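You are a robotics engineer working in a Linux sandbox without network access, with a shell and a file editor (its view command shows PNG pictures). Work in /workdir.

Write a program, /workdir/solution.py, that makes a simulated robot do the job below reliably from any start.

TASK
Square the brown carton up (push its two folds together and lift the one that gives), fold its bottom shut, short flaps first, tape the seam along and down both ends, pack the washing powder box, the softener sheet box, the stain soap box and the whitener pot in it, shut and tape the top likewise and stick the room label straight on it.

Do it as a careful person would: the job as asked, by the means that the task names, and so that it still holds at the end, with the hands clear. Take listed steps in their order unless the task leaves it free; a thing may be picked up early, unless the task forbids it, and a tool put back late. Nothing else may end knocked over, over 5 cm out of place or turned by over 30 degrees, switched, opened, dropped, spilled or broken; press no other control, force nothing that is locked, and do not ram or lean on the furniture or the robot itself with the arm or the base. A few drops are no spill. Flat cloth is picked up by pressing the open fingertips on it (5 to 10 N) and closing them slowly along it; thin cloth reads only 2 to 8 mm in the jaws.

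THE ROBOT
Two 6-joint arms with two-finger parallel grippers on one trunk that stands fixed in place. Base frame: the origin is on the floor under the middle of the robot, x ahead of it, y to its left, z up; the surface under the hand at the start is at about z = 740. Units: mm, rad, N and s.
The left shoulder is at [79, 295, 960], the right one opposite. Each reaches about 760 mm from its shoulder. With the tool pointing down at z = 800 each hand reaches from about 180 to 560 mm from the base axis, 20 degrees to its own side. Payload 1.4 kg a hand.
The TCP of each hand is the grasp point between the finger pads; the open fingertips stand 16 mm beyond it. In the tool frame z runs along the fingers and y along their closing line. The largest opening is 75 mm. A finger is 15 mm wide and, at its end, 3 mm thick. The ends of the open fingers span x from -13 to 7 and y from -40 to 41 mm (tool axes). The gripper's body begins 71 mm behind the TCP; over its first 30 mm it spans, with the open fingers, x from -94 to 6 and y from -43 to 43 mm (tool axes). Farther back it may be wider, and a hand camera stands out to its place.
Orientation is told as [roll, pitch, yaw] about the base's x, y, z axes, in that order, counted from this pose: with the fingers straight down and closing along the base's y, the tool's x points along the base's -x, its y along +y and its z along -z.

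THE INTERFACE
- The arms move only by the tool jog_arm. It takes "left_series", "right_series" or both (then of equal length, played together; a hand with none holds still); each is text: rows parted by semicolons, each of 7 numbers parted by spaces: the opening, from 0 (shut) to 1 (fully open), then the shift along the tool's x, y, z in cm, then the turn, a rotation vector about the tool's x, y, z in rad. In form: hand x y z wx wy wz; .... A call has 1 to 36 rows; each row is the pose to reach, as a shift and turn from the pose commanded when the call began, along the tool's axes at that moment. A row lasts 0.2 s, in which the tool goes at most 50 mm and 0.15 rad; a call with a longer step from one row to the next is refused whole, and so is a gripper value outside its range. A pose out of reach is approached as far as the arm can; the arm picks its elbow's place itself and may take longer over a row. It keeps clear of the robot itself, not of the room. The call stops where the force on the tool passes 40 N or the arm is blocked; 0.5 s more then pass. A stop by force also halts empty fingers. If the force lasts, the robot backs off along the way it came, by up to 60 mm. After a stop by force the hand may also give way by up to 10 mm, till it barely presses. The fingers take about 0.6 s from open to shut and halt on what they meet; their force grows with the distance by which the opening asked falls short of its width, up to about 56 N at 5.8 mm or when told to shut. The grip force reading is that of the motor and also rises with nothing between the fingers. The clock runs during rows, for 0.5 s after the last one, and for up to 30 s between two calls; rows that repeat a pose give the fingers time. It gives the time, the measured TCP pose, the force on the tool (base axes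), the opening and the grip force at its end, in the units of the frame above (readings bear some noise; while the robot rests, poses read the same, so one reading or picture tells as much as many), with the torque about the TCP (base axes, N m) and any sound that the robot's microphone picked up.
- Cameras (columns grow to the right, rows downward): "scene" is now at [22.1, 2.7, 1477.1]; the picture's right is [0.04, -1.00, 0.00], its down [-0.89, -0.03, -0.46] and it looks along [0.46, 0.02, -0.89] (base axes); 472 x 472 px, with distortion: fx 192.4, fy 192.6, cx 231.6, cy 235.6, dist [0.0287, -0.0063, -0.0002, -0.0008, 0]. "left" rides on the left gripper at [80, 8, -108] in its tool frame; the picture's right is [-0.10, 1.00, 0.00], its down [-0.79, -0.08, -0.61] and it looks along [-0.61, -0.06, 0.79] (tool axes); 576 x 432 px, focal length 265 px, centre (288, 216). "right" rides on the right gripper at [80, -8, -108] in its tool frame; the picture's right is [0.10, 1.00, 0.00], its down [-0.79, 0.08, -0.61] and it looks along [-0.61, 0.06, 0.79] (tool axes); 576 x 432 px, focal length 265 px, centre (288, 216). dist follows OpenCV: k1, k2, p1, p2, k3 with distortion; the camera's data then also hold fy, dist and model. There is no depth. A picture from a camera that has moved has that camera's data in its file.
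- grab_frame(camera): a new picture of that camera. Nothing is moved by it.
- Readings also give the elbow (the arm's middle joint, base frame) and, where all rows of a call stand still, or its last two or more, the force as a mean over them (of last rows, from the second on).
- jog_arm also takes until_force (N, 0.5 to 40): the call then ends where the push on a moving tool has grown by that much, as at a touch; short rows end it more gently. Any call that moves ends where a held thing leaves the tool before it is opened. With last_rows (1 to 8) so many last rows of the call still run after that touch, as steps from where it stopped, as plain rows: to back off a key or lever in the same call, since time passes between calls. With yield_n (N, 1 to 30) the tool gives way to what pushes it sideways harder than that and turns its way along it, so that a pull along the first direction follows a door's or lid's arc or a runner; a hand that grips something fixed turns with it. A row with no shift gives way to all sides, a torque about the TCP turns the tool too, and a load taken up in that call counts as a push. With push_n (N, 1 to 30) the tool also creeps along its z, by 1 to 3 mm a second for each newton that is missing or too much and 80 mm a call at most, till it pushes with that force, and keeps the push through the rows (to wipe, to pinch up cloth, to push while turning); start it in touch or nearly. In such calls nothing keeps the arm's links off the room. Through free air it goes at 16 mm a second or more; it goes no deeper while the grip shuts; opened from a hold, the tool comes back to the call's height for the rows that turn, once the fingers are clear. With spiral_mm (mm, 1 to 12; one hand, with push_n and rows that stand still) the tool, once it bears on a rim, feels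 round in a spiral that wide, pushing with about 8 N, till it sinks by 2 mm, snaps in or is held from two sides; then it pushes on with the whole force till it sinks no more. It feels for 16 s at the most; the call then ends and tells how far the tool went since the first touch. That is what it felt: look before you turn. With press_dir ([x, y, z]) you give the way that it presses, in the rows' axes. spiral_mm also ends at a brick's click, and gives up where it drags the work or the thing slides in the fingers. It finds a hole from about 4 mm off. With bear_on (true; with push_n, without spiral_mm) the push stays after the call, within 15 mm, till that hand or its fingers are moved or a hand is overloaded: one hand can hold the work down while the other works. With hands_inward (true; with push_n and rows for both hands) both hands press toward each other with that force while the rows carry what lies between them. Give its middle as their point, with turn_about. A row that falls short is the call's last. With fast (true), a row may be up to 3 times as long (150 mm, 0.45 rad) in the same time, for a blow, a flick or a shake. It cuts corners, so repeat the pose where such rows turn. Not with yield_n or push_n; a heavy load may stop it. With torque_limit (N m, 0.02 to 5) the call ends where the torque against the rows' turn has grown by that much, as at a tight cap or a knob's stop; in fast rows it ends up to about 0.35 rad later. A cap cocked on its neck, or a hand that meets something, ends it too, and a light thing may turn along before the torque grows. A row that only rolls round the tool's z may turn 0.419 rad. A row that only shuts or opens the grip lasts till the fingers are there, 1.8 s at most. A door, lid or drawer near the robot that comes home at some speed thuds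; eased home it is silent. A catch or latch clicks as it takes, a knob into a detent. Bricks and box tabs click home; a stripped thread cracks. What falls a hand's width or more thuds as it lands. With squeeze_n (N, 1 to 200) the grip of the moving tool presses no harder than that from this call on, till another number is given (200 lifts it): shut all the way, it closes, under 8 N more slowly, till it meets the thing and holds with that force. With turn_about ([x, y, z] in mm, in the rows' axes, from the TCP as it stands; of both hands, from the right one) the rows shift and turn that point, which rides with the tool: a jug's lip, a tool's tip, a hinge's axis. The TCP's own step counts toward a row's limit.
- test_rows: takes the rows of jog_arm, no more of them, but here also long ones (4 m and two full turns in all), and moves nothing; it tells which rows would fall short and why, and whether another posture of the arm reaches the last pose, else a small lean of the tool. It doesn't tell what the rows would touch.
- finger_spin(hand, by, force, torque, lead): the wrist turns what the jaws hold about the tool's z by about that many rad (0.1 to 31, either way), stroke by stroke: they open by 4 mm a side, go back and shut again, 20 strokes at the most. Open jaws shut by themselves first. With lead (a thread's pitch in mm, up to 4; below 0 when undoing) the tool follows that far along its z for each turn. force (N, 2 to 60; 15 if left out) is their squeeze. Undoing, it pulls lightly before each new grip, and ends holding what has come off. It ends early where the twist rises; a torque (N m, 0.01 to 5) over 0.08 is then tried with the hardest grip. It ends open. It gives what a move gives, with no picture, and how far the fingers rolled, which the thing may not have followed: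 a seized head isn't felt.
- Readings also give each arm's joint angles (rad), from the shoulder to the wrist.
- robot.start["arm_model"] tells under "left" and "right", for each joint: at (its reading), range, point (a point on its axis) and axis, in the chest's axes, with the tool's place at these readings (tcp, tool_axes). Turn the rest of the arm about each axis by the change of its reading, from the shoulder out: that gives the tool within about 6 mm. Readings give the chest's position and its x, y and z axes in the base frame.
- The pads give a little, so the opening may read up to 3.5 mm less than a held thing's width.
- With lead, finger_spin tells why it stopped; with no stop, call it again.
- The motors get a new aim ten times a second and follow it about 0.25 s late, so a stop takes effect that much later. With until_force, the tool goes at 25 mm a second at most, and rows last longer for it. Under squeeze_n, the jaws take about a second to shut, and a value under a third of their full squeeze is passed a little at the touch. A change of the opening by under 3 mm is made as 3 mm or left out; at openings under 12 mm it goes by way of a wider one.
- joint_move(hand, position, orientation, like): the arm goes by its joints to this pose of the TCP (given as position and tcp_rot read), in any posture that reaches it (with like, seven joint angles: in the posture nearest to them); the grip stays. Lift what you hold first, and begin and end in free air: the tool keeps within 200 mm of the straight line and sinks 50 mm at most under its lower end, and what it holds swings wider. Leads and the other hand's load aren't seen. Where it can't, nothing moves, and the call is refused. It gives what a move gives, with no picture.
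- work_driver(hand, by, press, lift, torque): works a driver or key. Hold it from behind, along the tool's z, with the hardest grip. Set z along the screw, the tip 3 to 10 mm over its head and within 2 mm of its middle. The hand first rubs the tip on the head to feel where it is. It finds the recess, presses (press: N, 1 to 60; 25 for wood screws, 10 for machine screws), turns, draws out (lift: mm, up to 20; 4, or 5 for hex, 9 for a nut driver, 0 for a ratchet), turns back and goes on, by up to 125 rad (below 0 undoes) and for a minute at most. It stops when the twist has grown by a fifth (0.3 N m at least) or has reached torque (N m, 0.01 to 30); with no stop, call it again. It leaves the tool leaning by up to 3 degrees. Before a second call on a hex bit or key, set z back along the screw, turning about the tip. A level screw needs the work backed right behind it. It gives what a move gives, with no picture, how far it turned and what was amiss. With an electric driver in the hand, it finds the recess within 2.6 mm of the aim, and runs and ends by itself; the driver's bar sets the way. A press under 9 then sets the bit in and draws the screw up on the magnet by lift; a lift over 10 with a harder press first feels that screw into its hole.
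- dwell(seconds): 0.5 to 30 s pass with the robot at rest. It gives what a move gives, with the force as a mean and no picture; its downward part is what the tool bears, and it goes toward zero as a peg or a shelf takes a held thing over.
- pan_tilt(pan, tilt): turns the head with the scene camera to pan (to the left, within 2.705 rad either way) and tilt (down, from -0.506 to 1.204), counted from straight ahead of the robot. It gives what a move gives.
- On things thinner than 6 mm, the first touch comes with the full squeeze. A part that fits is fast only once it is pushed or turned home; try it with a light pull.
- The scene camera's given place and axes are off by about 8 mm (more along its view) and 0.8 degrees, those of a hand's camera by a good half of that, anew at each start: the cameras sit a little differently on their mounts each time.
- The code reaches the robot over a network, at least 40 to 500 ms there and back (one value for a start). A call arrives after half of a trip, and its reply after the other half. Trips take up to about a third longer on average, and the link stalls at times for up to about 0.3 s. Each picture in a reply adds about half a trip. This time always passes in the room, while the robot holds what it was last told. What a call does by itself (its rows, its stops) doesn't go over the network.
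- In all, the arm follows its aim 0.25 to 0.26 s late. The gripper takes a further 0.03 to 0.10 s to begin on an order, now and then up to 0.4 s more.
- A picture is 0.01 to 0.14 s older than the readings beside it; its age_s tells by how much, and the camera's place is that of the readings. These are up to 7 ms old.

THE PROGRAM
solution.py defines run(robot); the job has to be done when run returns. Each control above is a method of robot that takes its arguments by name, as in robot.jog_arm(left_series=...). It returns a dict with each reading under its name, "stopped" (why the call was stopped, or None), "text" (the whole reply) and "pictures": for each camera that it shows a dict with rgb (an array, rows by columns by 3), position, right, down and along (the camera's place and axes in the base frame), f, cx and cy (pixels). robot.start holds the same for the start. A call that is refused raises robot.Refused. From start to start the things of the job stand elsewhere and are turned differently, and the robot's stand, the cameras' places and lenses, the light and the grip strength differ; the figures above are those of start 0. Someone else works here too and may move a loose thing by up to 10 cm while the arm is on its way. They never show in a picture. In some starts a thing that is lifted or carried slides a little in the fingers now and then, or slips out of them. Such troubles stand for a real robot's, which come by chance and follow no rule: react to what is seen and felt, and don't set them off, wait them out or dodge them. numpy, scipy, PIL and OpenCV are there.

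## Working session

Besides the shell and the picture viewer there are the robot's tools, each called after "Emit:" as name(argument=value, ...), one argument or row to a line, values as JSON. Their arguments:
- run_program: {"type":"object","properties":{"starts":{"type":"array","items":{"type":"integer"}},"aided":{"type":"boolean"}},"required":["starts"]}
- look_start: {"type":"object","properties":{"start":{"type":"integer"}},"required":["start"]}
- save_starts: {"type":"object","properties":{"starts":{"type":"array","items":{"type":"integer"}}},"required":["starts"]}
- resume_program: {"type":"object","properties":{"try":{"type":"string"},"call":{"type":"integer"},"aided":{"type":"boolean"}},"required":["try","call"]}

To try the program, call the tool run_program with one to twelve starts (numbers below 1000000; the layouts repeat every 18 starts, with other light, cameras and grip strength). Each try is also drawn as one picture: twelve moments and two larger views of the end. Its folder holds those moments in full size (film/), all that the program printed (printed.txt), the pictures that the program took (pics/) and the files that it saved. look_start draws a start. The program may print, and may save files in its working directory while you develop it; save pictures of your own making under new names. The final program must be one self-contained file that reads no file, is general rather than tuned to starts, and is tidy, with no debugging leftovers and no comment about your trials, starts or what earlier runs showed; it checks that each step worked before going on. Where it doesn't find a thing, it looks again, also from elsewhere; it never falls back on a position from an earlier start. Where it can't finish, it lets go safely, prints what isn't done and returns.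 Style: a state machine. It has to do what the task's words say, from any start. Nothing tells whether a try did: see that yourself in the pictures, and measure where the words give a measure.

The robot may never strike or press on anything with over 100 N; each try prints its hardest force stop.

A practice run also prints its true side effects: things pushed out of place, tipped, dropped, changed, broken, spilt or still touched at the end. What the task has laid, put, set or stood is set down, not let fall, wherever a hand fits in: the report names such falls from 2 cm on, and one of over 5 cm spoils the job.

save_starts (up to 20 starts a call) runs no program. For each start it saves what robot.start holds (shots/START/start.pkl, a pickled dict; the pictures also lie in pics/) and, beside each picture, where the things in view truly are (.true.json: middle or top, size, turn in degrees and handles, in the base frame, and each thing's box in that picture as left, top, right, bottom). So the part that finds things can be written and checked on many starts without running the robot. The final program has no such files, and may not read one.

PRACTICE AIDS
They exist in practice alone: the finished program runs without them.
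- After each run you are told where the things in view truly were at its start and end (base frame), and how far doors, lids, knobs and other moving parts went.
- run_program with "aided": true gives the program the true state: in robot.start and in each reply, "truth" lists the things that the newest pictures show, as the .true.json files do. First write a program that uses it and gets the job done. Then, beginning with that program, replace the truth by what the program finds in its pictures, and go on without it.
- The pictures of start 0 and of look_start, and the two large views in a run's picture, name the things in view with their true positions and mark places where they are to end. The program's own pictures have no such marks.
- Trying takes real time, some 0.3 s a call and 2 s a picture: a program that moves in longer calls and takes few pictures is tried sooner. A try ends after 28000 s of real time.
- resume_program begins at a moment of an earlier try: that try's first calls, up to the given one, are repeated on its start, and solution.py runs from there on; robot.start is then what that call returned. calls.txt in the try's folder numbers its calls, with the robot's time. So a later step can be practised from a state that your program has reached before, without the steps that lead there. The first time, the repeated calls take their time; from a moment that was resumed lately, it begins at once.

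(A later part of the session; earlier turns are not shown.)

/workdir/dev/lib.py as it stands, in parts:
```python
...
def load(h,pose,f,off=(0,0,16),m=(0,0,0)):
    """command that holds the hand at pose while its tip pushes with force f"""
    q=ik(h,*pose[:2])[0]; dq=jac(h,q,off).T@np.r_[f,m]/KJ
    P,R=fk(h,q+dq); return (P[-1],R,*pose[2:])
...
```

```bash
cd /workdir; cat dev/col.py dev/st.py dev/gun.py dev/vis.py dev/dry.py dev/mont.py
```

```text
from st import *
import itertools
def boxpts(lo,hi,n=3): return np.array(list(itertools.product(*[np.linspace(a,b,n) for a,b in zip(lo,hi)])))
def handpts(h,g,tips=True):
    P=[]; w=g*37.5
    for s in (1,-1):
        for z in ([16,5] if tips else [])+[-12,-30,-55,-71]:
            k=min(1,(16-z)/71)
            for x in (7,-3-27*k,-13-52*k):
                for y in (w,w+3+22*k): P.append((x,s*y,z))
    P=np.array(P,float)
    cyl=np.array([(-44+33*np.cos(a),33*np.sin(a),z) for a in np.arange(8)*np.pi/4 for z in (-120,-145,-170,-195)])
    cam=boxpts((-15,-15,-28),(15,15,0))@ry(-38).T+V(80,8*SIDE[h],-108)
    return np.vstack([P,boxpts((-94,-43,-101),(6,43,-71)),cyl,cam,[(30,0,-125)]])
def hpts(h,pose,tips=True,g=None):
    g=pose[2] if len(pose)>2 else (g or 0)
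    return pose[0]+handpts(h,g,tips)@pose[1].T
def armballs(h,pose):
    q,m=ik(h,*pose[:2]); P,R=fk(h,q); o=[]
    for a,b,r in ((P[0],P[1],42),(P[1],P[2],36),(P[2],P[3],36)):
        o+=[(*(a+(b-a)*t),r) for t in np.linspace(0,1,7)]
    return np.array(o),m
def boxd(P,c,R,half):
    d=np.abs((P-c)@R)-half
    return np.linalg.norm(np.maximum(d,0),axis=1)+np.minimum(d.max(1),0)
def panels(c,Rc,fl=(0,0,0,0),low=(0,0,0,0),hollow=True):
    """c wall centre; Rc x seam, z up; fl angles of upper flaps (-x,+x,-y,+y), None = absent"""
    o=[]
    for i,(n,d,L) in enumerate(((V(-1,0,0),110,75),(V(1,0,0),110,75),(V(0,-1,0),75,110),(V(0,1,0),75,110))):
        t=np.cross(V(0,0,1),n); ez=V(0,0,1)
        o.append((c+Rc@(n*d),Rc@np.column_stack([t,n,ez]),V(L,2,48)))
        for sg,ang in ((1,fl[i]),(-1,low[i])):
            if ang is None: continue
            a=np.radians(ang); u=sg*ez*np.cos(a)-n*np.sin(a)
            o.append((c+Rc@(n*d+sg*48*ez+37.5*u),Rc@np.column_stack([t,np.cross(u,t),u]),V(L,2,37.5)))
    return o
PLAT=(V(-100,0,600),np.eye(3),V(255,600,290)); MAST=(V(-40,0,1200),np.eye(3),V(45,35,400)); TABLE=(V(400,0,640),np.eye(3),V(900,900,100))
def clear(h,pose,obs=(),tips=False):
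    """ik margin, hand clearance to obs, arm/hand clearance to platform, mast"""
    B,m=armballs(h,pose); P=hpts(h,pose,tips)
    co=min([99]+[min(boxd(P,*o).min(),(boxd(B[:,:3],*o)-B[:,3]).min()) for o in obs])
    cr=min(min(boxd(P,*o).min(),(boxd(B[7:,:3],*o)-B[7:,3]).min()) for o in (PLAT,MAST,TABLE))
    return m,co,cr
def armarm(L,R,extra=None):
    S=[]
    for h,p in (('left',L),('right',R)):
        P=hpts(h,p); S.append(np.vstack([armballs(h,p)[0],np.column_stack([P,np.full(len(P),3)])]))
    if extra is not None: S[1]=np.vstack([S[1],extra])
    return (np.linalg.norm(S[0][:,None,:3]-S[1][None,:,:3],axis=2)-S[0][:,None,3]-S[1][None,:,3]).min()
def score(h,poses,obs=(),tips=False):
    """worst margin: joints in rad, clearances in units of 80 mm"""
    r=np.array([clear(h,p,obs[i] if obs and isinstance(obs[0],list) else obs,tips) for i,p in enumerate(poses)]).min(0)
    return min(r[0],r[1]/80,r[2]/80),r
def ear(h,c,Rc,phi,p=0,cam=1,half=73,rho=50,lat=0,g=0):
    """pinch on the upper flap at side s (carton axes: z up the tube, y to the left); phi outward bend"""
    s=SIDE[h]; a=np.radians(phi); u=V(0,s*np.sin(a),np.cos(a)); ex=V(1,0,0); k=np.radians(p)
    z=-u*np.cos(k)+ex*np.sin(k); x=cam*(ex*np.cos(k)+u*np.sin(k))
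    return (*tip(c+Rc@(V(lat,s*half,48)+rho*u),Rc@frame(z,x),(0,0,10)),g)
def earw(c,Rc,phi,p=0,th=90,lat=0,g=0,hands=('left','right'),stage=2,**k):
    """stage 0 before the flap, 1 round its edge, 2 pinched"""
    w=dict(k); t=np.radians(th)
    for h in hands:
        s=SIDE[h]; cc=V(*c)+Rc@V(s*75*np.cos(t),0,0); half=75*np.sin(t)-2
        P=ear(h,cc,Rc,phi,p,-1,half,50,lat,g)
        if stage<2:
            e=cc+Rc@V(lat,s*half,123); P=(*tip(e,P[1],(0,0,-8 if stage else 45)),1)
        w[h]=P
    return w
def view(h,eye,target,angs=(25,38,50),g=1):
    """best hand pose with its camera at eye and target in view"""
    d=unit(V(*target)-V(*eye)); best=None
    for ang in angs:
        dt=V(-np.sin(np.radians(ang)),0,np.cos(np.radians(ang)))
        for ro in range(0,360,15):
            R=rot(d,ro)@frame(d,(0.01,0.02,1))@frame(dt,(1,0,0)).T
            P=(V(*eye)-R@V(80,8*SIDE[h],-108),R,g); s=min(score(h,[P])[0],.3)-ang/1000
            if best is None or s>best[0]: best=(s,P)
    return best[1]
def jline(h,A,B,n=10,lift=0):
    """waypoints from pose A to pose B, straight in joint angles"""
    qa,qb=ik(h,*A[:2])[0],ik(h,*B[:2])[0]; o=[]
    for t in np.linspace(0,1,n+1)[1:]:
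        P,R=fk(h,qa+(qb-qa)*t); o.append({h:(P[-1]+V(0,0,lift*np.sin(np.pi*t)),R,*B[2:])})
    return o
def fpt(c,Rc,i,al,rho=55,gap=3,lat=0):
    """point on the outer face of upper flap i (-x,+x,-y,+y), turned in by al; and the inward normal"""
    n,d=((V(-1,0,0),108),(V(1,0,0),108),(V(0,-1,0),73),(V(0,1,0),73))[i]; a=np.radians(al); ez=V(0,0,1)
    m=n*np.cos(a)+ez*np.sin(a)
    return V(*c)+Rc@(n*d+48*ez+rho*(ez*np.cos(a)-n*np.sin(a))+gap*m+lat*np.cross(ez,n)),-Rc@m
def aim(az,el,roll=0):
    """tool pointing to azimuth az, el degrees below level, rolled from camera-below"""
    return rz(az)@ry(el-90)@R0@rz(roll)
def best(h,f,grid,top=5):
    o=[]
    for g in itertools.product(*grid):
        poses,obs=f(*g); o.append((*score(h,poses,obs),g))
    o.sort(key=lambda t:-t[0])
    for s,r,g in o[:top]: print(h,g,round(s,2),np.round(r,2).tolist())
    return o
def shortw(c,psi,an,af,gap=3,fn=None,ff=None,rho=50,**k):
    w=dict(k); Rc=rz(psi)
    for h,i,a,f in (('left',0,an,fn),('right',1,af,ff)):
        if a is None: continue
        t=np.clip(a/90,0,1); R=aim(-35,50+10*t,0) if i==0 else aim(90,38+28*t,30)
        p,n=fpt(c,Rc,i,a,rho,gap); w[h]=(*load(h,tip(p,R),n*(min(4,a/7) if f is None else f)),.02)
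    return w
def longw(c,psi,a,gap=3,f=None,rho=50,lat=(0,0),hands=('left','right'),**k):
    w=dict(k); Rc=rz(psi)
    for h,i,l in (('left',3,lat[0]),('right',2,lat[1])):
        if h not in hands: continue
        t=np.clip(a/90,0,1); R=aim(-SIDE[h]*80+psi/2,15+30*t,0)
        p,n=fpt(c,Rc,i,a,rho,gap,l); w[h]=(*load(h,tip(p,R),n*(min(5,a/6) if f is None else f)),.02)
    return w
def fpinch(c,Rc,a=60,cam=-1,lat=30,be=0,rho=50,g=0,back=0):
    """diagonal pinch on the far (+x) short flap; be = tool tilt out of the flap's plane"""
    u=V(np.sin(np.radians(be)),0,np.cos(np.radians(be))); k=np.radians(a); ey=V(0,1,0)
    z=-u*np.cos(k)+ey*np.sin(k); x=cam*(ey*np.cos(k)+u*np.sin(k))
    return (*tip(c+Rc@(V(108,lat,48+rho)+back*u),Rc@frame(z,x),(0,0,10)),g)
def hook(c,psi,al,f=0,up=0,over=25,az=15,**k):
    """right finger laid over the edge of the far short flap, turned in by al"""
    Rc=rz(psi); t=np.clip((al-30)/70,0,1); R=aim(az+psi,30+35*t,0)
    e,n=fpt(c,Rc,1,al,75,0); p,_=fpt(c,Rc,1,al,52,3)
    A=tip(e,R,(7,0,16-over)); B=tip(p,R,(4,0,16)); m=np.clip((al-30)/30,0,1)
    d=unit(V(0,0,-1)+m*n)
    return dict(k,right=(*load('right',(A[0]*(1-m)+B[0]*m+V(0,0,up),R),f*d),.02))
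def endpose(b,name='left',dry=(375,-20,863,0)):
    """carton centre and yaw as the far short wall implies them"""
    if DRY: return V(*dry[:3]),dry[3]
    t=b.T(name+' wall'); ax=V(*b.T(name+' bottom flap')['axis']); psi=(np.degrees(np.arctan2(ax[1],ax[0]))+180)%180-90
    c=V(*t['centre'])-rz(psi)@V(110,0,0); c[2]=863; return c,psi
def epinch(c,Rc,s,p,lat,rho=50,g=0,cam=1,half=73):
    """pinch on the long flap at side s, tool turned by p in the flap's plane"""
    k=np.radians(p); u=V(0,0,1); ex=V(1,0,0)
    z=-u*np.cos(k)-ex*np.sin(k); x=cam*(-ex*np.cos(k)+u*np.sin(k))
    return (*tip(c+Rc@(V(lat,s*half,48+rho)),Rc@frame(z,x),(0,0,10)),g)
def nearpose(b,dry=(375,-20,863,0),name='right'):
    if DRY: return V(*dry[:3]),dry[3]
    t=b.T(name+' wall'); ax=V(*b.T(name+' bottom flap')['axis']); psi=(np.degrees(np.arctan2(ax[1],ax[0]))+180)%180-90
    c=V(*t['centre'])+rz(psi)@V(110,0,0); c[2]=863; return c,psi
def tipnow(b,h,off=(0,0,16)):
    p,R=b.pose(h); return p+R@V(*off)
def pfold(c,Rc,al,a=55,lat=20,rho=48,g=0,back=0):
    """diagonal pinch on the far short flap, turned in by al"""
    H=c+Rc@V(108,0,48); Q=Rc@ry(-al); k=np.radians(a); u=V(0,0,1); ey=V(0,1,0)
    R=Q@frame(-u*np.cos(k)+ey*np.sin(k),-(ey*np.cos(k)+u*np.sin(k)))
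    return (*tip(H+Q@V(0,lat,rho),R,(0,0,10+back)),g)
def strad(c,Rc,i,z,w,xm,lat=35,lean=10):
    """open jaws astride short wall i, their middle xm inside the hinge, tips z above it"""
    s=1 if i==0 else -1
    return (*tip(c+Rc@V(s*(xm-108),s*lat,48+z),Rc@ry(-lean)@ori(0,0,-90*s)),w/75)
from lib import *
def flat_pose(b):
    t=b.T('brown carton'); Y=rz(t['yaw']+90); c=V(*t['centre']); c[2]=740
    return c-75*Y[:,1],t['yaw']+90
def drag(b,goal):
    c,a=flat_pose(b); G=0.02
    def w(c,a,z,f=0,**k):
        o=dict(k)
        for h,s in SIDE.items():
            p=tip(c+rz(a)@V(0,s*120,z),ori(0,-10,a-s*10)); o[h]=(*(load(h,p,[0,0,-f]) if f else p),G)
        return o
    b.path([w(c,a,120),w(c,a,25),w(c,a,6,n=3),w(c,a,6,6,n=2)],hold=2); b.show()
    b.path([w(goal,0,6,6,step=15)],hold=2); b.carton()
    c,a=flat_pose(b); goal=goal+(goal-c)
    b.path([w(goal,-a,6,6,step=15)],hold=2); b.carton()
    c,a=flat_pose(b)
    b.path([w(c,a,6,n=2),w(c,a,60,n=4)]); b.carton()
def square(b,yB,top=116,wait=4):
    c,a=flat_pose(b); Y=rz(a); offL=V(0,20,16); gL=.53
    P=lambda y,z: c+Y@V(0,y,z)
    RL=Y@ori(-25); RR=Y@ori(5); ey=Y[:,1]; ez=V(0,0,1)
    b.path([dict(left=(*tip(P(205,70),RL,offL),gL),right=(*tip(P(-200,70),RR),.02)),dict(left=tip(P(203,25),RL,offL),right=tip(P(-198,25),RR)),dict(left=tip(P(203,-4),RL,offL),right=tip(P(-196,-6),RR),n=3)],hold=2); b.show()
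    for f,z in ((3,0),(8,0),(14,0),(14,10),(14,20),(18,30),(22,40),(22,60)):
        b.move(left=load('left',tip(P(182-z*z/440,z-1),RL,offL),-f*ey+ez*(f*z/370+(1 if z else -1)),offL),right=load('right',tip(P(-192,0),RR),f*ey-5*ez),n=2,hold=1)
    b.show(); b.carton()
    off=V(0,20,14)
    def step(th,f,yC=-196,zC=0,al=5,n=3):
        k=np.clip((th-18)/72,0,1); t=np.radians(th)
        A=P(yC+153+220*np.cos(t),2+220*np.sin(t)); C=P(yC,zC); d=unit(C-A)
        RL=Y@ry(-25*k)@ori(-25-10*min(1,2*k)); RR=Y@ry(-10*k)@ori(al)
        return dict(left=load('left',tip(A,RL,off),f*d,off),right=load('right',tip(C,RR),-f*(d@ey)*ey-2*(zC<1)*ez),n=n)
    for s in ((20,12),(25,7),(35,5),(45,4),(55,3),(60,1,-196,10,10)):
        b.path([step(*s)],hold=1); b.carton()
    yC=yB-150-c[1]
    b.path([step(68,1,(yC-196)/2,15,25),step(78,1,yC,15,35),step(90,1,yC,15,45)],hold=1); b.carton()
    b.path([step(t,1,yC,15,58,n=1) for t in range(90,top-5,4)],hold=2); b.carton('top'); b.show()
    for i in range(wait): b.dwell(30)
    b.path([step(t,0,yC,15,58,n=1) for t in range(top-8,89,-3)],hold=1); b.carton()
    p,R=b.cmd['left']; b.path([dict(left=(p+(0,50,15),R),n=10),dict(left=(p+(0,130,20),R),n=8)]); b.carton()
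    p,R=b.cmd['right']; b.path([dict(right=(p+(0,-50,40),R)),dict(right=(p+(0,-80,150),R))]); b.carton()
def tube(b):
    """centre and axes (x: bottom to top, y: towards the front wall)"""
    f=V(*b.T('brown carton')['centre']); k=b.T('back wall'); 
    return (f+V(*k['centre']))/2,f-V(*k['centre']),V(*k['axis'])
def tipover(b,c,yaw,goal,z1,p0=-50,f=8,ang=90,g=.8,lift=55):
    Y=rz(yaw)
    b.path([both(c+V(0,0,90),Y@ry(p0+10),half=130,g=g),both(c,Y@ry(p0),half=110,g=g)],hold=1)
    b.path([both(c,Y@ry(p0),half=78,n=4,g=g),both(c,Y@ry(p0),f,n=3,g=g)],hold=2); b.show(); b.carton()
    hi=V(*goal,max(c[2],z1)+lift)
    b.path([both(hi,ry(p0),f,n=5,g=g)],hold=1); b.carton()
    b.path([both(hi+V(0,0,(z1-max(c[2],z1))*max(0,t-45)/45),ry(p0+t),f,g=g) for t in range(5,ang+1,5)],hold=1); b.show(); b.carton()
    b.path([both(V(*goal,z1-5),ry(p0+ang),f,n=6,g=g)],hold=2); b.show(); b.carton()
    b.path([both(V(*goal,z1),ry(p0+ang),0,n=3,g=g),both(V(*goal,z1+10),ry(p0+ang),0,half=120,n=3,g=g),both(V(*goal,z1+80),ry(0),0,half=150,g=g)],hold=1); b.carton()
def clearp(h,q):
    P,R=fk(h,q); o=[]
    for a,b_,r in ((P[1],P[2],32),(P[2],P[3],35),(P[3],P[3]+R[:,2]*90,40)):
        for t in np.linspace(0,1,6):
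            p=a+(b_-a)*t; o.append(np.hypot(max(p[0]-155,0),max(p[2]-890,0))-r)
    return min(o)
def margin(h,poses):
    m=9
    for p in poses:
        q,g=ik(h,*p[:2]); m=min(m,g,clearp(h,q)/100)
    return m
def tipover(b,c,yaw,goal,z1,f=8,ang=90,g=.8,lift=55,kap=35):
    Y=rz(yaw); I=np.eye(3); top=max(c[2],z1)+lift; G=V(*goal,0); Z=V(0,0,1)
    A=[(c+90*Z,Y,10,130,0,1),(c,Y,0,110,0,1)]
    B=[(c,Y,0,78,0,4),(c,Y,0,78,f,3)]
    C=[((c+G)/2*(1,1,0)+Z*top,rz(yaw/2),0,78,f,5)]+[(G+Z*(top+(z1+lift-top)*max(0,t-45)/45),I,t,78,f,1) for t in range(5,ang+1,5)]
    D=[(G+Z*(z1-5),I,ang,78,f,6)]
    E=[(G+Z*z1,I,ang,78,0,3),(G+Z*(z1+10),I,ang,120,0,3),(G+Z*(z1+80),I,ang-30,150,0,1)]
    def pose(h,w,p0):
        R=w[1]@ry(p0+w[2]); p=clamp(h,w[0],R,kap,w[3])
        return (*(load(h,p,R@V(0,-SIDE[h]*w[4],0)) if w[4] else p),g)
    P0={}
    for h in SIDE:
        sc={p0:margin(h,[pose(h,w,p0) for w in A+B+C[::3]+D+E]) for p0 in range(-70,-19,5)}; P0[h]=max(sc,key=sc.get); print(h,P0[h],round(sc[P0[h]],2))
    for part in (A,B,C,D,E):
        b.path([dict(n=w[5],**{h:pose(h,w,P0[h]) for h in SIDE}) for w in part],hold=2); b.carton()
        if part is B or part is D: b.show()
def standup(b,c,yaw,th,goal,f=8,g=1,kap=30,up=40,lift=55):
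    """tall tube with centre c, corner angle th -> standing bottom up"""
    Z=V(0,0,1); G=V(*goal,0); z1=863
    def pose(h,w,p0):
        c,yw,t,th,out,f=w[:6]; s=SIDE[h]; Rb=rz(yw)@ry(t); L=rx(th-90)
        R=Rb@L@ry(p0)
        at=c+Rb@(V(0,s*75,0)+L@V(0,s*(3+out),up))
        p=clamp(h,at,R,kap,0)
        return (*(load(h,p,Rb@V(0,-s*f,0)) if f else p),g)
    A=[(c+70*Z,yaw,10,th,50,0,1),(c,yaw,0,th,30,0,1)]
    B=[(c,yaw,0,th,0,0,4),(c,yaw,0,th,0,f,3)]
    B2=[(c*(1,1,0)+Z*853,yaw,0,90,0,f,3)]
    C=[((c+G)/2*(1,1,0)+Z*(z1+lift),yaw/2,0,90,0,f,5)]+[(G+Z*(z1+lift),0,t,90,0,f,1) for t in range(5,91,5)]
    D=[(G+Z*(z1-5),0,90,90,0,f,6)]
    E=[(G+Z*z1,0,90,90,0,0,3),(G+Z*(z1+10),0,90,90,40,0,3),(G+Z*(z1+80),0,60,90,70,0,1)]
    P0={}
    for h in SIDE:
        sc={p0:min(.15,margin(h,[pose(h,w,p0) for w in A+B+C[::3]+D+E])) for p0 in range(-90,-19,5)}; P0[h]=max(sc,key=sc.get); print(h,P0[h],round(sc[P0[h]],2))
    for part in (A,B[:1],B[1:],B2,C[:1],C[1:10],C[10:],D,E):
        b.path([dict(n=w[6],**{h:pose(h,w,P0[h]) for h in SIDE}) for w in part],hold=2); b.carton()
        if part is B2 or part is D: b.show()
def cpose(h,c,t=0,out=0,f=0,p0=-70,up=40,kap=30,g=1,yaw=0,sh=0):
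    """clamp pose; c tube centre, t pitch of the tube (0 lying, 90 standing), sh shear"""
    s=SIDE[h]; Rb=rz(yaw)@ry(t); d=rx(sh)@V(0,s,0)
    p=clamp(h,c+Rb@(75*d+V(0,s*(3+out),up)),Rb@ry(p0),kap,0)
    return (*(load(h,p,-f*Rb@d) if f else p),g)
def cl(c,n=1,**k): return dict(n=n,**{h:cpose(h,V(*c),**k) for h in SIDE})
def cw(c,psi=0,p=0,out=0,f=0,half=78,kap=30,g=1,**k):
    w=dict(k)
    for h,s in SIDE.items():
        P=clamp(h,V(*c),rz(psi)@ry(p),kap,half+out)
        w[h]=(*(load(h,P,rz(psi)@V(0,-s*f,0)) if f else P),g)
    return w
def box(b,dry=None):
    """centre of the walls and yaw of the seam, from the truth"""
    if DRY and dry: return V(*dry[:3]),dry[3]
    if not (b.T('brown carton') and b.T('back wall')):
        if dry: print('no truth'); return V(*dry[:3]),dry[3]
    f=V(*b.T('brown carton')['centre']); k=V(*b.T('back wall')['centre']); d=f-k
    if d[1]<0: d=-d
    return (f+k)/2,np.degrees(np.arctan2(d[1],d[0]))-90
def arc(c,psi,n,d,al,rho=50,gap=8,lat=0):
    """point on the outer face of the flap with outward normal n (carton axes), turned in by al"""
    n=V(*n,0); a=np.radians(al); ez=V(0,0,1)
    return c+rz(psi)@(n*d+48*ez+rho*(ez*np.cos(a)-n*np.sin(a))+gap*(n*np.cos(a)+ez*np.sin(a))+lat*np.cross(ez,n))
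def c3(c,psi=0,p=0,out=0,f=0,half=78,kap=30,**k):
    w=cw(c,psi,p,out,f,half,kap,1,**k); w['right']=(*w['right'][:2],.02); return w
def turn(b,c,psi,goal,z1,lift,f=9,kap=42,p0=-62):
    Z=V(0,0,1); G=V(*goal,0); top=c[2]+lift
    def w(c,psi=0,t=0,out=0,f=0,**k): return c3(c,psi,p0+t,out,f,kap=kap,**k)
    b.path([w(c+90*Z,psi,20,70),w(c,psi,0,30)],hold=1); b.obs=()
    b.path([w(c,psi,0,0,n=3),w(c,psi,0,0,f,n=3)],hold=2); b.show(); b.carton()
    b.path([w(G+top*Z,0,0,0,f,n=6)],hold=1); b.carton()
    for T in ((8,16,24,32,40,48),(56,64,72,80,90)): b.path([w(G+top*Z,0,t,0,f,n=2) for t in T],hold=1); b.carton()
    b.show()
    b.path([w(G+(z1-8)*Z,0,90,0,f,step=12)],hold=2); b.show(); b.carton()
    b.path([w(G+z1*Z,0,90,0,0,n=4),w(G+(z1+10)*Z,0,90,40,n=3),w(G+(z1+80)*Z,0,60,70)],hold=1); b.carton()
from st import *
ROLL=V(141.5,-50.5,0); 
def grip(gam,ug=-85,flip=1,deep=8):
    """tool pose in gun frame"""
    g=np.radians(gam); z=V(np.sin(g),0,-np.cos(g)); x=flip*V(-np.cos(g),0,-np.sin(g))
    return V(ug,-17,0)+deep*z,frame(z,x)
def gunR(psi,beta):
    b=np.radians(beta); u=V(np.cos(b),0,-np.sin(b)); v=V(np.sin(b),0,np.cos(b))
    return rz(psi)@np.column_stack([u,v,np.cross(u,v)])
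def hand(roller,Rg,G): return roller+Rg@(G[0]-ROLL),Rg@G[1]
def tpath(H):
    return [(150,H-40,85),(122,H-50,85),(122,H+5,85),(90,H+12,75),(30,H+12,70),(-40,H+12,50),(-110,H+12,35),(-122,H-30,35),(-122,H-75,35),(-122,H-75,60)]
if __name__=='__main__':
  for cx in (360,420):
    for flip in (1,-1):
      print('cx',cx,'flip',flip,' psi 15..-75')
      for gam in (-30,-15,0,15,30,45):
        G=grip(gam,flip=flip); o=[]
        for psi in range(15,-76,-15):
            o.append('/'.join('%5.2f'%margin('right',[hand(V(cx,-20,z)+rz(psi)@V(s,0,0),gunR(psi,be),G) for s,z,be in tpath(H)]) for H in (911,836)))
        print('%4d'%gam,'  '.join(o))
def gunpose(b,dry=None):
    if DRY and dry: return V(*dry[:2],769),dry[2]
    t=b.T('red tape gun'); print('   gun',t['centre'],t['yaw'],t['tilt']); return V(*t['centre']),t['yaw']
def swing(b,c,yaw,by):
    P0=c+rz(yaw)@V(50,0,0); sg=np.sign(by)
    def w(a,gap,z,**k):
        p=P0+rz(yaw+a)@V(-135,-17+sg*(22+gap),0); p[2]=z
        return dict(k,right=(*tip(p,ori(0,0,60 if sg>0 else -80)),.02))
    b.path([w(0,20,930),w(0,20,762)],hold=1)
    b.path([w(a,0,762,n=2) for a in np.linspace(0,by,7)],hold=2)
    b.path([w(by,25,762,n=2),w(by,25,900)])
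GUNPTS=np.array([(u,v,w) for w in (-29,29) for u,v in [(35.5+54*np.cos(a),8.5+54*np.sin(a)) for a in np.arange(12)*np.pi/6]+[(141.5+12*np.cos(a),-50.5+12*np.sin(a)) for a in np.arange(8)*np.pi/4]+[(130,-25)]]+[(u,v,w) for u in (-153,-93,-33) for v in (-29,-5) for w in (-19,19)])
def gunof(pose,G):
    Rg=pose[1]@G[1].T; return pose[0]-Rg@G[0],Rg
def gunpts(pose,G):
    c,Rg=gunof(pose,G); return c+GUNPTS@Rg.T
def gload(P,G,f=(0,0,0),W=5.8,dq=0):
    """command that holds the gun at hand pose P while its roller pushes with f"""
    q=ik('right',*P[:2])[0]; com=G[1].T@(V(20,0,0)-G[0]); ro=G[1].T@(ROLL-G[0])
    d=(jac('right',q,com).T@V(0,0,W,0,0,0)+jac('right',q,ro).T@np.r_[f,0,0,0])/KJ
    A,R=fk('right',q+d+dq); return A[-1],R
def roller(P,G):
    c,Rg=gunof(P,G); u=Rg[:,0]
    return c+Rg@ROLL,np.degrees(np.arctan2(-u[2],Rg[2,1]))
def truegun(b,G):
    """gun centre and axes from the truth"""
    c0,R0_=gunof(b.pose('right'),G); t=b.T('red tape gun')
    if DRY or not t or 'handles' not in t: return c0,R0_
    from scipy.optimize import least_squares
    c=V(*t['centre']); h=V(*t['handles'][0])
    def f(w):
        R=Rot.from_rotvec(w).as_matrix()@R0_
        return np.r_[c+R@V(-93,-17.5,0)-h,2*(np.degrees(np.arccos(R[2,2]))-t['tilt']),w*3]
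    return c,Rot.from_rotvec(least_squares(f,np.zeros(3)).x).as_matrix()@R0_
def trueG(b,G):
    """grip transform that makes the readings agree with the truth now"""
    c,R=truegun(b,G); p,Rh=b.pose('right'); return R.T@(p-c),R.T@Rh
class GS:
    """servo of the gun's roller in the box frame"""
    def __init__(s,b,c,psi,G,top=52,true=True,skew=0):
        s.b,s.c,s.psi,s.G0,s.top,s.true,s.skew=b,c,psi,G,top,true,skew; s.G=s.Gc=trueG(b,G) if true else G
        s.off=V(0,0,0)
    def cmd(s,x,y,z,be,f):
        P=hand(s.c+rz(s.psi)@(V(x,y,s.top+z)+s.off),gunR(s.psi+s.skew,be),s.Gc)
        return gload(P,s.Gc,rz(s.psi)@f,W=4)
    def at(s,x,y,z,be,fx,fz):
        for i in range(3): s.off=s.off+rz(-s.psi)@(roller(s.b.cmd['right'],s.Gc)[0]-roller(s.cmd(x,y,z,be,V(fx,0,fz)),s.Gc)[0])
    def now(s):
        p,be=roller(s.b.pose('right'),s.G); return rz(-s.psi)@(p-s.c)-V(0,0,s.top),be
    def go(s,wps,n=2,gain=.6,rep=0,tol=3,say=True,look=None):
        b=s.b
        for k,(x,y,z,be,*f) in enumerate(list(wps)+[wps[-1]]*rep):
            f=V(f[0],0,f[1]) if f else V(0,0,0)
            b.path([dict(right=s.cmd(x,y,z,be,f),n=n)],hold=1)
            if s.true: s.G=trueG(b,s.G0)
            p,bb=s.now(); e=V(x,y,z)-p
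            if f.any(): e-=unit(f)*(e@unit(f))
            if not DRY: s.off=np.clip(s.off+gain*e,-40,40)
            if say and not DRY: print(b.n,(x,y,z,be),p,round(bb),b.F('right'),end=''); b.carton()
            if look and look(k): b.pic('left'); b.pic('right')
            if k>=len(wps)-1 and np.linalg.norm(e)<tol: break
from lib import *
def hsv(p): return cv2.cvtColor(p['rgb'],cv2.COLOR_RGB2HSV).astype(int).transpose(2,0,1)
def blobs(m,amin=10):
    n,l,st,ce=cv2.connectedComponentsWithStats(m.astype(np.uint8))
    return [np.argwhere(l==i)[:,::-1].astype(float) for i in range(1,n) if st[i,4]>=amin]
def findgun(p):
    H,S,Vv=hsv(p); red=((H<6)|(H>172))&(S>130)&(Vv>90); B=[]
    for q in blobs(red,40):
        g=ground(p,q,793); c=g.mean(0); w,v=np.linalg.eigh(np.cov(g[:,:2].T))
        if 150<c[0]<750 and -800<c[1]<-100: B.append((c,np.sqrt(w)*2,v[:,1],len(q)))
    return B
"""dry run of solution.py: rows are taken as reached, truth stays as at the start"""
import sys,os,re,glob; sys.path[:0]=['/workdir','/workdir/dev']
from lib import *
import lib
class Fake:
    def __init__(s):
        src=open('/workdir/solution.py').read(); m=re.search(r'res=\((\d+),(\d+)\)',src)
        if m: s.start=pickle.load(open(glob.glob(f'/workdir/runs/{int(m[1]):03d}*/state.pkl')[0],'rb'))[int(m[2])][2]
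        else:
            n=sys.argv[1] if len(sys.argv)>1 else '0'; s.start=pickle.load(open(f'/workdir/shots/{n}/start.pkl','rb'))
            s.start['truth']=[t for f in glob.glob(f'/workdir/shots/{n}/pics/*true.json') for t in json.load(open(f))['things']]
        s.l=dict(s.start); s.l.update(text='clock',stopped=None); s.t=0
    def __getattr__(s,n):
        def f(**k):
            if n=='grab_frame': return dict(pictures={k['camera']:dict(rgb=np.zeros((4,4,3),np.uint8))})
            s.t+=k.get('seconds',.6)+.2*max(k.get(h+'_series','').count(';')+1 for h in SIDE)
            return s.l
        return f
keep=Bot.keep
def k2(s):
    for h in SIDE: s.last[h+'_position']=s.cmd[h][0]; s.last[h+'_tcp_rot']=R2rpy(s.cmd[h][1])
Bot.keep=k2; Bot.show=Bot.carton=lambda *a,**k:None
os.chdir('/tmp'); import solution; r=Fake(); solution.run(r); print('dry ok, %.0f s'%r.t)
import sys,cv2,numpy as np,glob,os
# usage: mont.py out cols scale files...
out,cols,sc=sys.argv[1],int(sys.argv[2]),float(sys.argv[3])
ims=[]
for f in sys.argv[4:]:
    im=cv2.imread(f)
    if 'right' in os.path.basename(f) or 'left' in os.path.basename(f): im=im[::-1,::-1].copy()
    im=cv2.resize(im,None,fx=sc,fy=sc,interpolation=cv2.INTER_CUBIC if sc>1 else cv2.INTER_AREA)
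    cv2.putText(im,os.path.basename(f)[:-4],(4,16),0,0.55,(0,255,255),2)
    ims.append(im)
H=max(i.shape[0] for i in ims);W=max(i.shape[1] for i in ims)
rows=(len(ims)+cols-1)//cols
g=np.zeros((rows*H,cols*W,3),np.uint8)
for k,i in enumerate(ims): g[k//cols*H:k//cols*H+i.shape[0],k%cols*W:k%cols*W+i.shape[1]]=i
cv2.imwrite(out,g)
```

```bash
cd /workdir; python dev/mont.py tmp/m.png 4 0.7 $(ls runs/074_start4/pics/*left.png | sed -n 2,13p); python -c "
import pickle
for t in pickle.load(open('runs/074_start4/truth.pkl','rb')): print(t)
"; nproc; free -g
```

```text
{'name': 'brown carton', 'centre': [338.0, -48.0, 742.0], 'size': [220.0, 96.0, 4.0], 'yaw': -110.0, 'tilt': 0, 'foot_top_z': [740.0, 743.0]}
{'name': 'washing powder box', 'centre': [328.0, 229.0, 760.0], 'size': [100.0, 52.0, 32.0], 'yaw': 9.0, 'tilt': 0, 'foot_top_z': [744.0, 776.0]}
{'name': 'brown carton inside', 'top': [299.0, -34.0, 818.0], 'size': [208.0, 138.0], 'yaw': -110.0}
{'name': 'softener sheet box', 'centre': [315.0, 313.0, 757.0], 'size': [95.0, 50.0, 26.0], 'yaw': 9.0, 'tilt': 0, 'foot_top_z': [744.0, 770.0]}
{'name': 'stain soap box', 'centre': [259.0, 397.0, 757.0], 'size': [46.0, 72.0, 26.0], 'yaw': 9.0, 'tilt': 0, 'foot_top_z': [744.0, 770.0]}
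{'name': 'whitener pot', 'centre': [344.0, 410.0, 764.0], 'size': [51.0, 51.0, 40.0], 'yaw': 9.0, 'tilt': 0, 'foot_top_z': [744.0, 784.0]}
{'name': 'room label', 'centre': [580.0, -457.0, 815.0], 'size': [76.0, 114.0, 0.0], 'yaw': -79.0, 'tilt': 0, 'foot_top_z': [814.0, 816.0]}
{'name': 'brown carton left wall', 'centre': [350.0, -15.0, 748.0], 'moves': 'turns', 'axis': [-0.94, 0.34, 0.0], 'pivot': [325.0, -86.0, 749.0], 'now': 2.0, 'shut_open': [90.0, 0.0]}
{'name': 'brown carton back wall', 'centre': [287.0, -189.0, 751.0], 'moves': 'turns', 'axis': [-0.94, 0.34, 0.0], 'pivot': [250.0, -293.0, 749.0], 'now': 178.0, 'shut_open': [90.0, 0.0]}
{'name': 'brown carton front bottom flap', 'centre': [257.0, -19.0, 742.0], 'handles': [[241.0, 25.0, 742.0]], 'moves': 'turns', 'axis': [0.34, 0.94, 0.0], 'pivot': [293.0, -32.0, 742.0], 'now': 0.0, 'shut_open': [90.0, 0.0]}
{'name': 'brown carton left bottom flap', 'centre': [273.0, 13.0, 748.0], 'handles': [[237.0, 0.0, 749.0]], 'moves': 'turns', 'axis': [-0.34, -0.94, 0.03], 'pivot': [309.0, 0.0, 748.0], 'now': 0.0, 'shut_open': [90.0, 0.0]}
{'name': 'brown carton front top flap', 'centre': [419.0, -78.0, 742.0], 'handles': [[447.0, -88.0, 742.0]], 'moves': 'turns', 'axis': [-0.34, -0.94, 0.0], 'pivot': [383.0, -65.0, 742.0], 'now': 0.0, 'shut_open': [90.0, 0.0]}
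{'name': 'brown carton left top flap', 'centre': [428.0, -43.0, 748.0], 'handles': [[456.0, -54.0, 748.0]], 'moves': 'turns', 'axis': [0.34, 0.94, -0.03], 'pivot': [392.0, -30.0, 748.0], 'now': 0.0, 'shut_open': [90.0, 0.0]}
{'name': 'brown carton back bottom flap', 'centre': [206.0, -160.0, 751.0], 'handles': [[166.0, -183.0, 751.0]], 'moves': 'turns', 'axis': [-0.34, -0.94, 0.0], 'pivot': [242.0, -173.0, 751.0], 'now': 0.0, 'shut_open': [90.0, 0.0]}
{'name': 'brown carton back top flap', 'centre': [368.0, -219.0, 751.0], 'handles': [[396.0, -229.0, 751.0]], 'moves': 'turns', 'axis': [0.34, 0.94, 0.0], 'pivot': [332.0, -206.0, 751.0], 'now': 0.0, 'shut_open': [90.0, 0.0]}
{'name': 'goods tray', 'centre': [315.0, 316.0, 746.0], 'size': [190.0, 270.0, 12.0], 'yaw': 9.0, 'tilt': 0, 'foot_top_z': [740.0, 752.0]}
2
               total        used        free      shared  buff/cache   available
Mem:               3           0           3           0           0           3
Swap:              0           0           0
```

View /workdir/tmp/m.png

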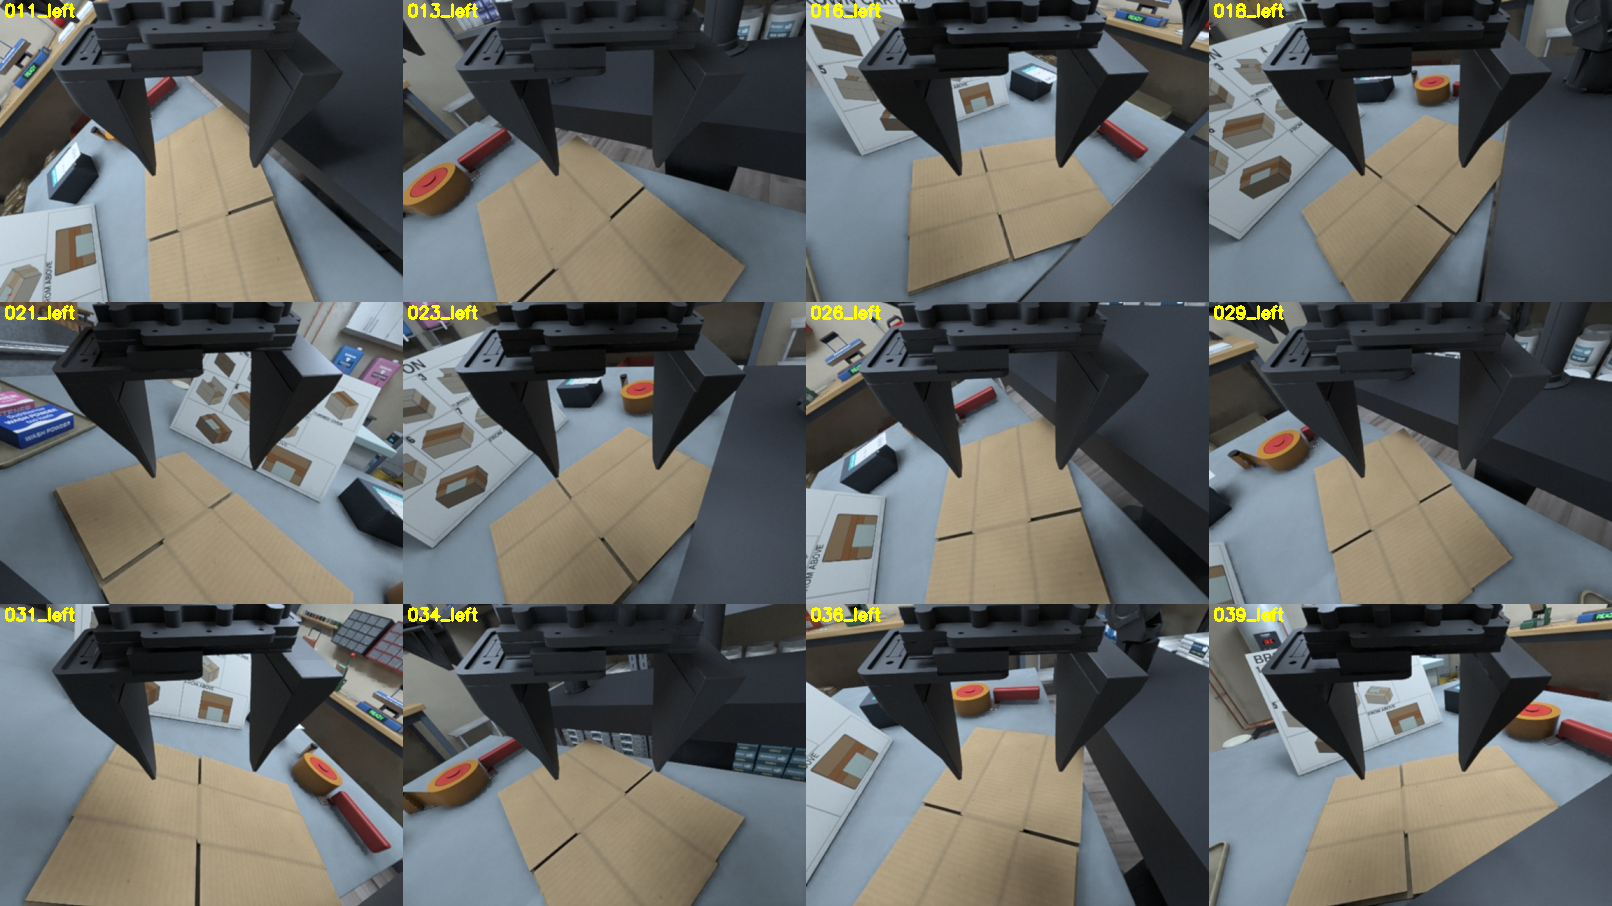

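```bash
cd /workdir; python dev/mont.py tmp/m2.png 3 1.3 runs/074_start4/pics/005_scene.png runs/074_start12/pics/005_scene.png runs/074_start15/pics/005_scene.png runs/074_start4/pics/007_scene.png runs/074_start12/pics/024_scene.png runs/074_start15/pics/075_scene.png; cat runs/074_start4/pics/005_scene.json; echo; cat runs/074_start4/pics/011_left.json; python -c "
import pickle
print(pickle.load(open('runs/074_start4/arm.pkl','rb')))"
```

```text
{"position": [13.7, -0.1, 1470.4], "right": [-0.0005, -1.0, 0.0], "down": [-0.9319, 0.0005, -0.3626], "along": [0.3626, -0.0002, -0.9319], "f": 242.2, "cx": 231.6, "cy": 235.6, "fy": 242.5, "dist": [0.0287, -0.0063, -0.0002, -0.0008, 0], "model": "radial", "age_s": 0.077}
{"position": [191.1, 33.9, 1036.2], "right": [0.7388, -0.409, 0.5356], "down": [-0.6597, -0.601, 0.4513], "along": [0.1374, -0.6867, -0.7137], "f": 264.8, "cx": 288.0, "cy": 216.0, "age_s": 0.067}{'left': {'at': [0.19164, 0.12147, 0.0, 1.53851, 1.47847, 1.58162, 0.18448], 'range': [[-2.58309, 3.01942], [-1.53589, 2.05949], [0.0, 0.0], [0.03491, 3.05433], [-1.53589, 1.53589], [0.03491, 3.10669], [-2.05949, 2.05949]], 'point': [[60.0, 300.0, -40.9], [79.6, 296.2, 0.0], [79.6, 296.2, 0.0], [111.0, 290.1, 262.1], [355.8, 242.6, 300.0], [394.8, 235.0, 226.1], [356.3, 242.9, 190.7]], 'axis': [[0.0, 0.0, -1.0], [0.1905, 0.9817, 0.0], [0.0, 0.0, 0.0], [0.1905, 0.9817, 0.0], [0.1905, 0.9817, 0.0], [0.9817, -0.1905, 0.0032], [-0.0052, -0.01, 0.9999]], 'slides': [False, False, False, False, False, False, False], 'tcp': [312.9, 244.5, 59.5], 'tool_axes': [[-1.0, 0.0072, -0.0051], [0.0072, 0.9999, 0.01], [0.0052, 0.01, -0.9999]]}, 'right': {'at': [0.59603, 0.35971, 0.0, 1.41424, 1.36415, 1.57778, 0.58154], 'range': [[-2.58309, 3.01942], [-1.53589, 2.05949], [0.0, 0.0],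 [0.03491, 3.05433], [-1.53589, 1.53589], [0.03491, 3.10669], [-2.05949, 2.05949]], 'point': [[60.0, -300.0, -40.9], [76.5, -288.8, 0.0], [76.5, -288.8, 0.0], [153.4, -236.6, 247.1], [362.0, -95.1, 256.4], [395.0, -72.8, 182.6], [362.5, -95.1, 147.1]], 'axis': [[0.0, 0.0, 1.0], [-0.5614, 0.8275, 0.0], [0.0, 0.0, 0.0], [-0.5614, 0.8275, 0.0], [-0.5614, 0.8275, 0.0], [-0.8275, -0.5614, -0.0035], [0.0068, -0.0038, -1.0]], 'slides': [False, False, False, False, False, False, False], 'tcp': [319.4, -96.2, 15.8], 'tool_axes': [[-0.9999, -0.0145, -0.0067], [-0.0145, 0.9999, -0.0039], [0.0068, -0.0038, -1.0]]}}[ WARN:0@0.043] global loadsave.cpp:275 findDecoder imread_('runs/074_start12/pics/024_scene.png'): can't open/read file: check file path/integrity
Traceback (most recent call last):
  File "/workdir/dev/mont.py", line 8, in <module>
    im=cv2.resize(im,None,fx=sc,fy=sc,interpolation=cv2.INTER_CUBIC if sc>1 else cv2.INTER_AREA)
cv2.error: OpenCV(4.12.0) /io/opencv/modules/imgproc/src/resize.cpp:4208: error: (-215:Assertion failed) !ssize.empty() in function 'resize'
```

```bash
cd /workdir; ls runs/074_start12/pics/*scene.png runs/074_start15/pics/*scene.png; python dev/mont.py tmp/m2.png 3 1.2 runs/074_start4/pics/005_scene.png runs/074_start12/pics/005_scene.png runs/074_start15/pics/005_scene.png runs/074_start4/pics/007_scene.png runs/074_start4/pics/024_scene.png runs/074_start4/pics/075_scene.png; for i in $(seq 0 17); do python -c "
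import json;d=json.load(open('shots/$i/pics/000_scene.json'));print($i,d['f'],d['position'],d['dist'],json.load(open('shots/$i/pics/000_left.json'))['f'])"; done
```

```text
runs/074_start12/pics/000_scene.png
runs/074_start12/pics/005_scene.png
runs/074_start12/pics/007_scene.png
runs/074_start12/pics/025_scene.png
runs/074_start12/pics/042_scene.png
runs/074_start12/pics/059_scene.png
runs/074_start12/pics/077_scene.png
runs/074_start12/pics/092_scene.png
runs/074_start12/pics/107_scene.png
runs/074_start15/pics/000_scene.png
runs/074_start15/pics/005_scene.png
runs/074_start15/pics/007_scene.png
runs/074_start15/pics/025_scene.png
runs/074_start15/pics/042_scene.png
runs/074_start15/pics/059_scene.png
runs/074_start15/pics/076_scene.png
runs/074_start15/pics/092_scene.png
runs/074_start15/pics/107_scene.png
0 192.4 [22.1, 2.7, 1477.1] [0.0287, -0.0063, -0.0002, -0.0008, 0] 264.8
1 205.4 [28.9, -4.8, 1483.7] [0.0287, -0.0063, -0.0002, -0.0008, 0] 264.8
2 184.0 [24.6, -6.3, 1479.5] [0.0287, -0.0063, -0.0002, -0.0008, 0] 264.8
3 215.9 [22.8, -0.1, 1477.6] [0.0287, -0.0063, -0.0002, -0.0008, 0] 264.8
4 242.2 [22.5, 1.4, 1477.3] [0.0287, -0.0063, -0.0002, -0.0008, 0] 264.8
5 213.7 [38.5, 2.9, 1495.1] [0.0287, -0.0063, -0.0002, -0.0008, 0] 264.8
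6 234.8 [37.4, 2.5, 1493.7] [0.0287, -0.0063, -0.0002, -0.0008, 0] 264.8
7 212.1 [26.6, -3.2, 1481.3] [0.0287, -0.0063, -0.0002, -0.0008, 0] 264.8
8 235.2 [20.8, -1.9, 1475.9] [0.0287, -0.0063, -0.0002, -0.0008, 0] 264.8
9 178.9 [22.1, 3.5, 1477.1] [0.0287, -0.0063, -0.0002, -0.0008, 0] 264.8
10 205.1 [30.4, 0.9, 1485.2] [0.0287, -0.0063, -0.0002, -0.0008, 0] 264.8
11 237.2 [28.3, 7.1, 1483.2] [0.0287, -0.0063, -0.0002, -0.0008, 0] 264.8
12 234.7 [19.9, -2.0, 1475.1] [0.0287, -0.0063, -0.0002, -0.0008, 0] 264.8
13 244.3 [27.0, 1.8, 1481.5] [0.0287, -0.0063, -0.0002, -0.0008, 0] 264.8
14 218.7 [27.8, 1.1, 1482.4] [0.0287, -0.0063, -0.0002, -0.0008, 0] 264.8
15 204.6 [22.0, 5.6, 1477.1] [0.0287, -0.0063, -0.0002, -0.0008, 0] 264.8
16 208.8 [37.0, 6.1, 1493.4] [0.0287, -0.0063, -0.0002, -0.0008, 0] 264.8
17 212.5 [40.0, -2.3, 1496.3] [0.0287, -0.0063, -0.0002, -0.0008, 0] 264.8
```

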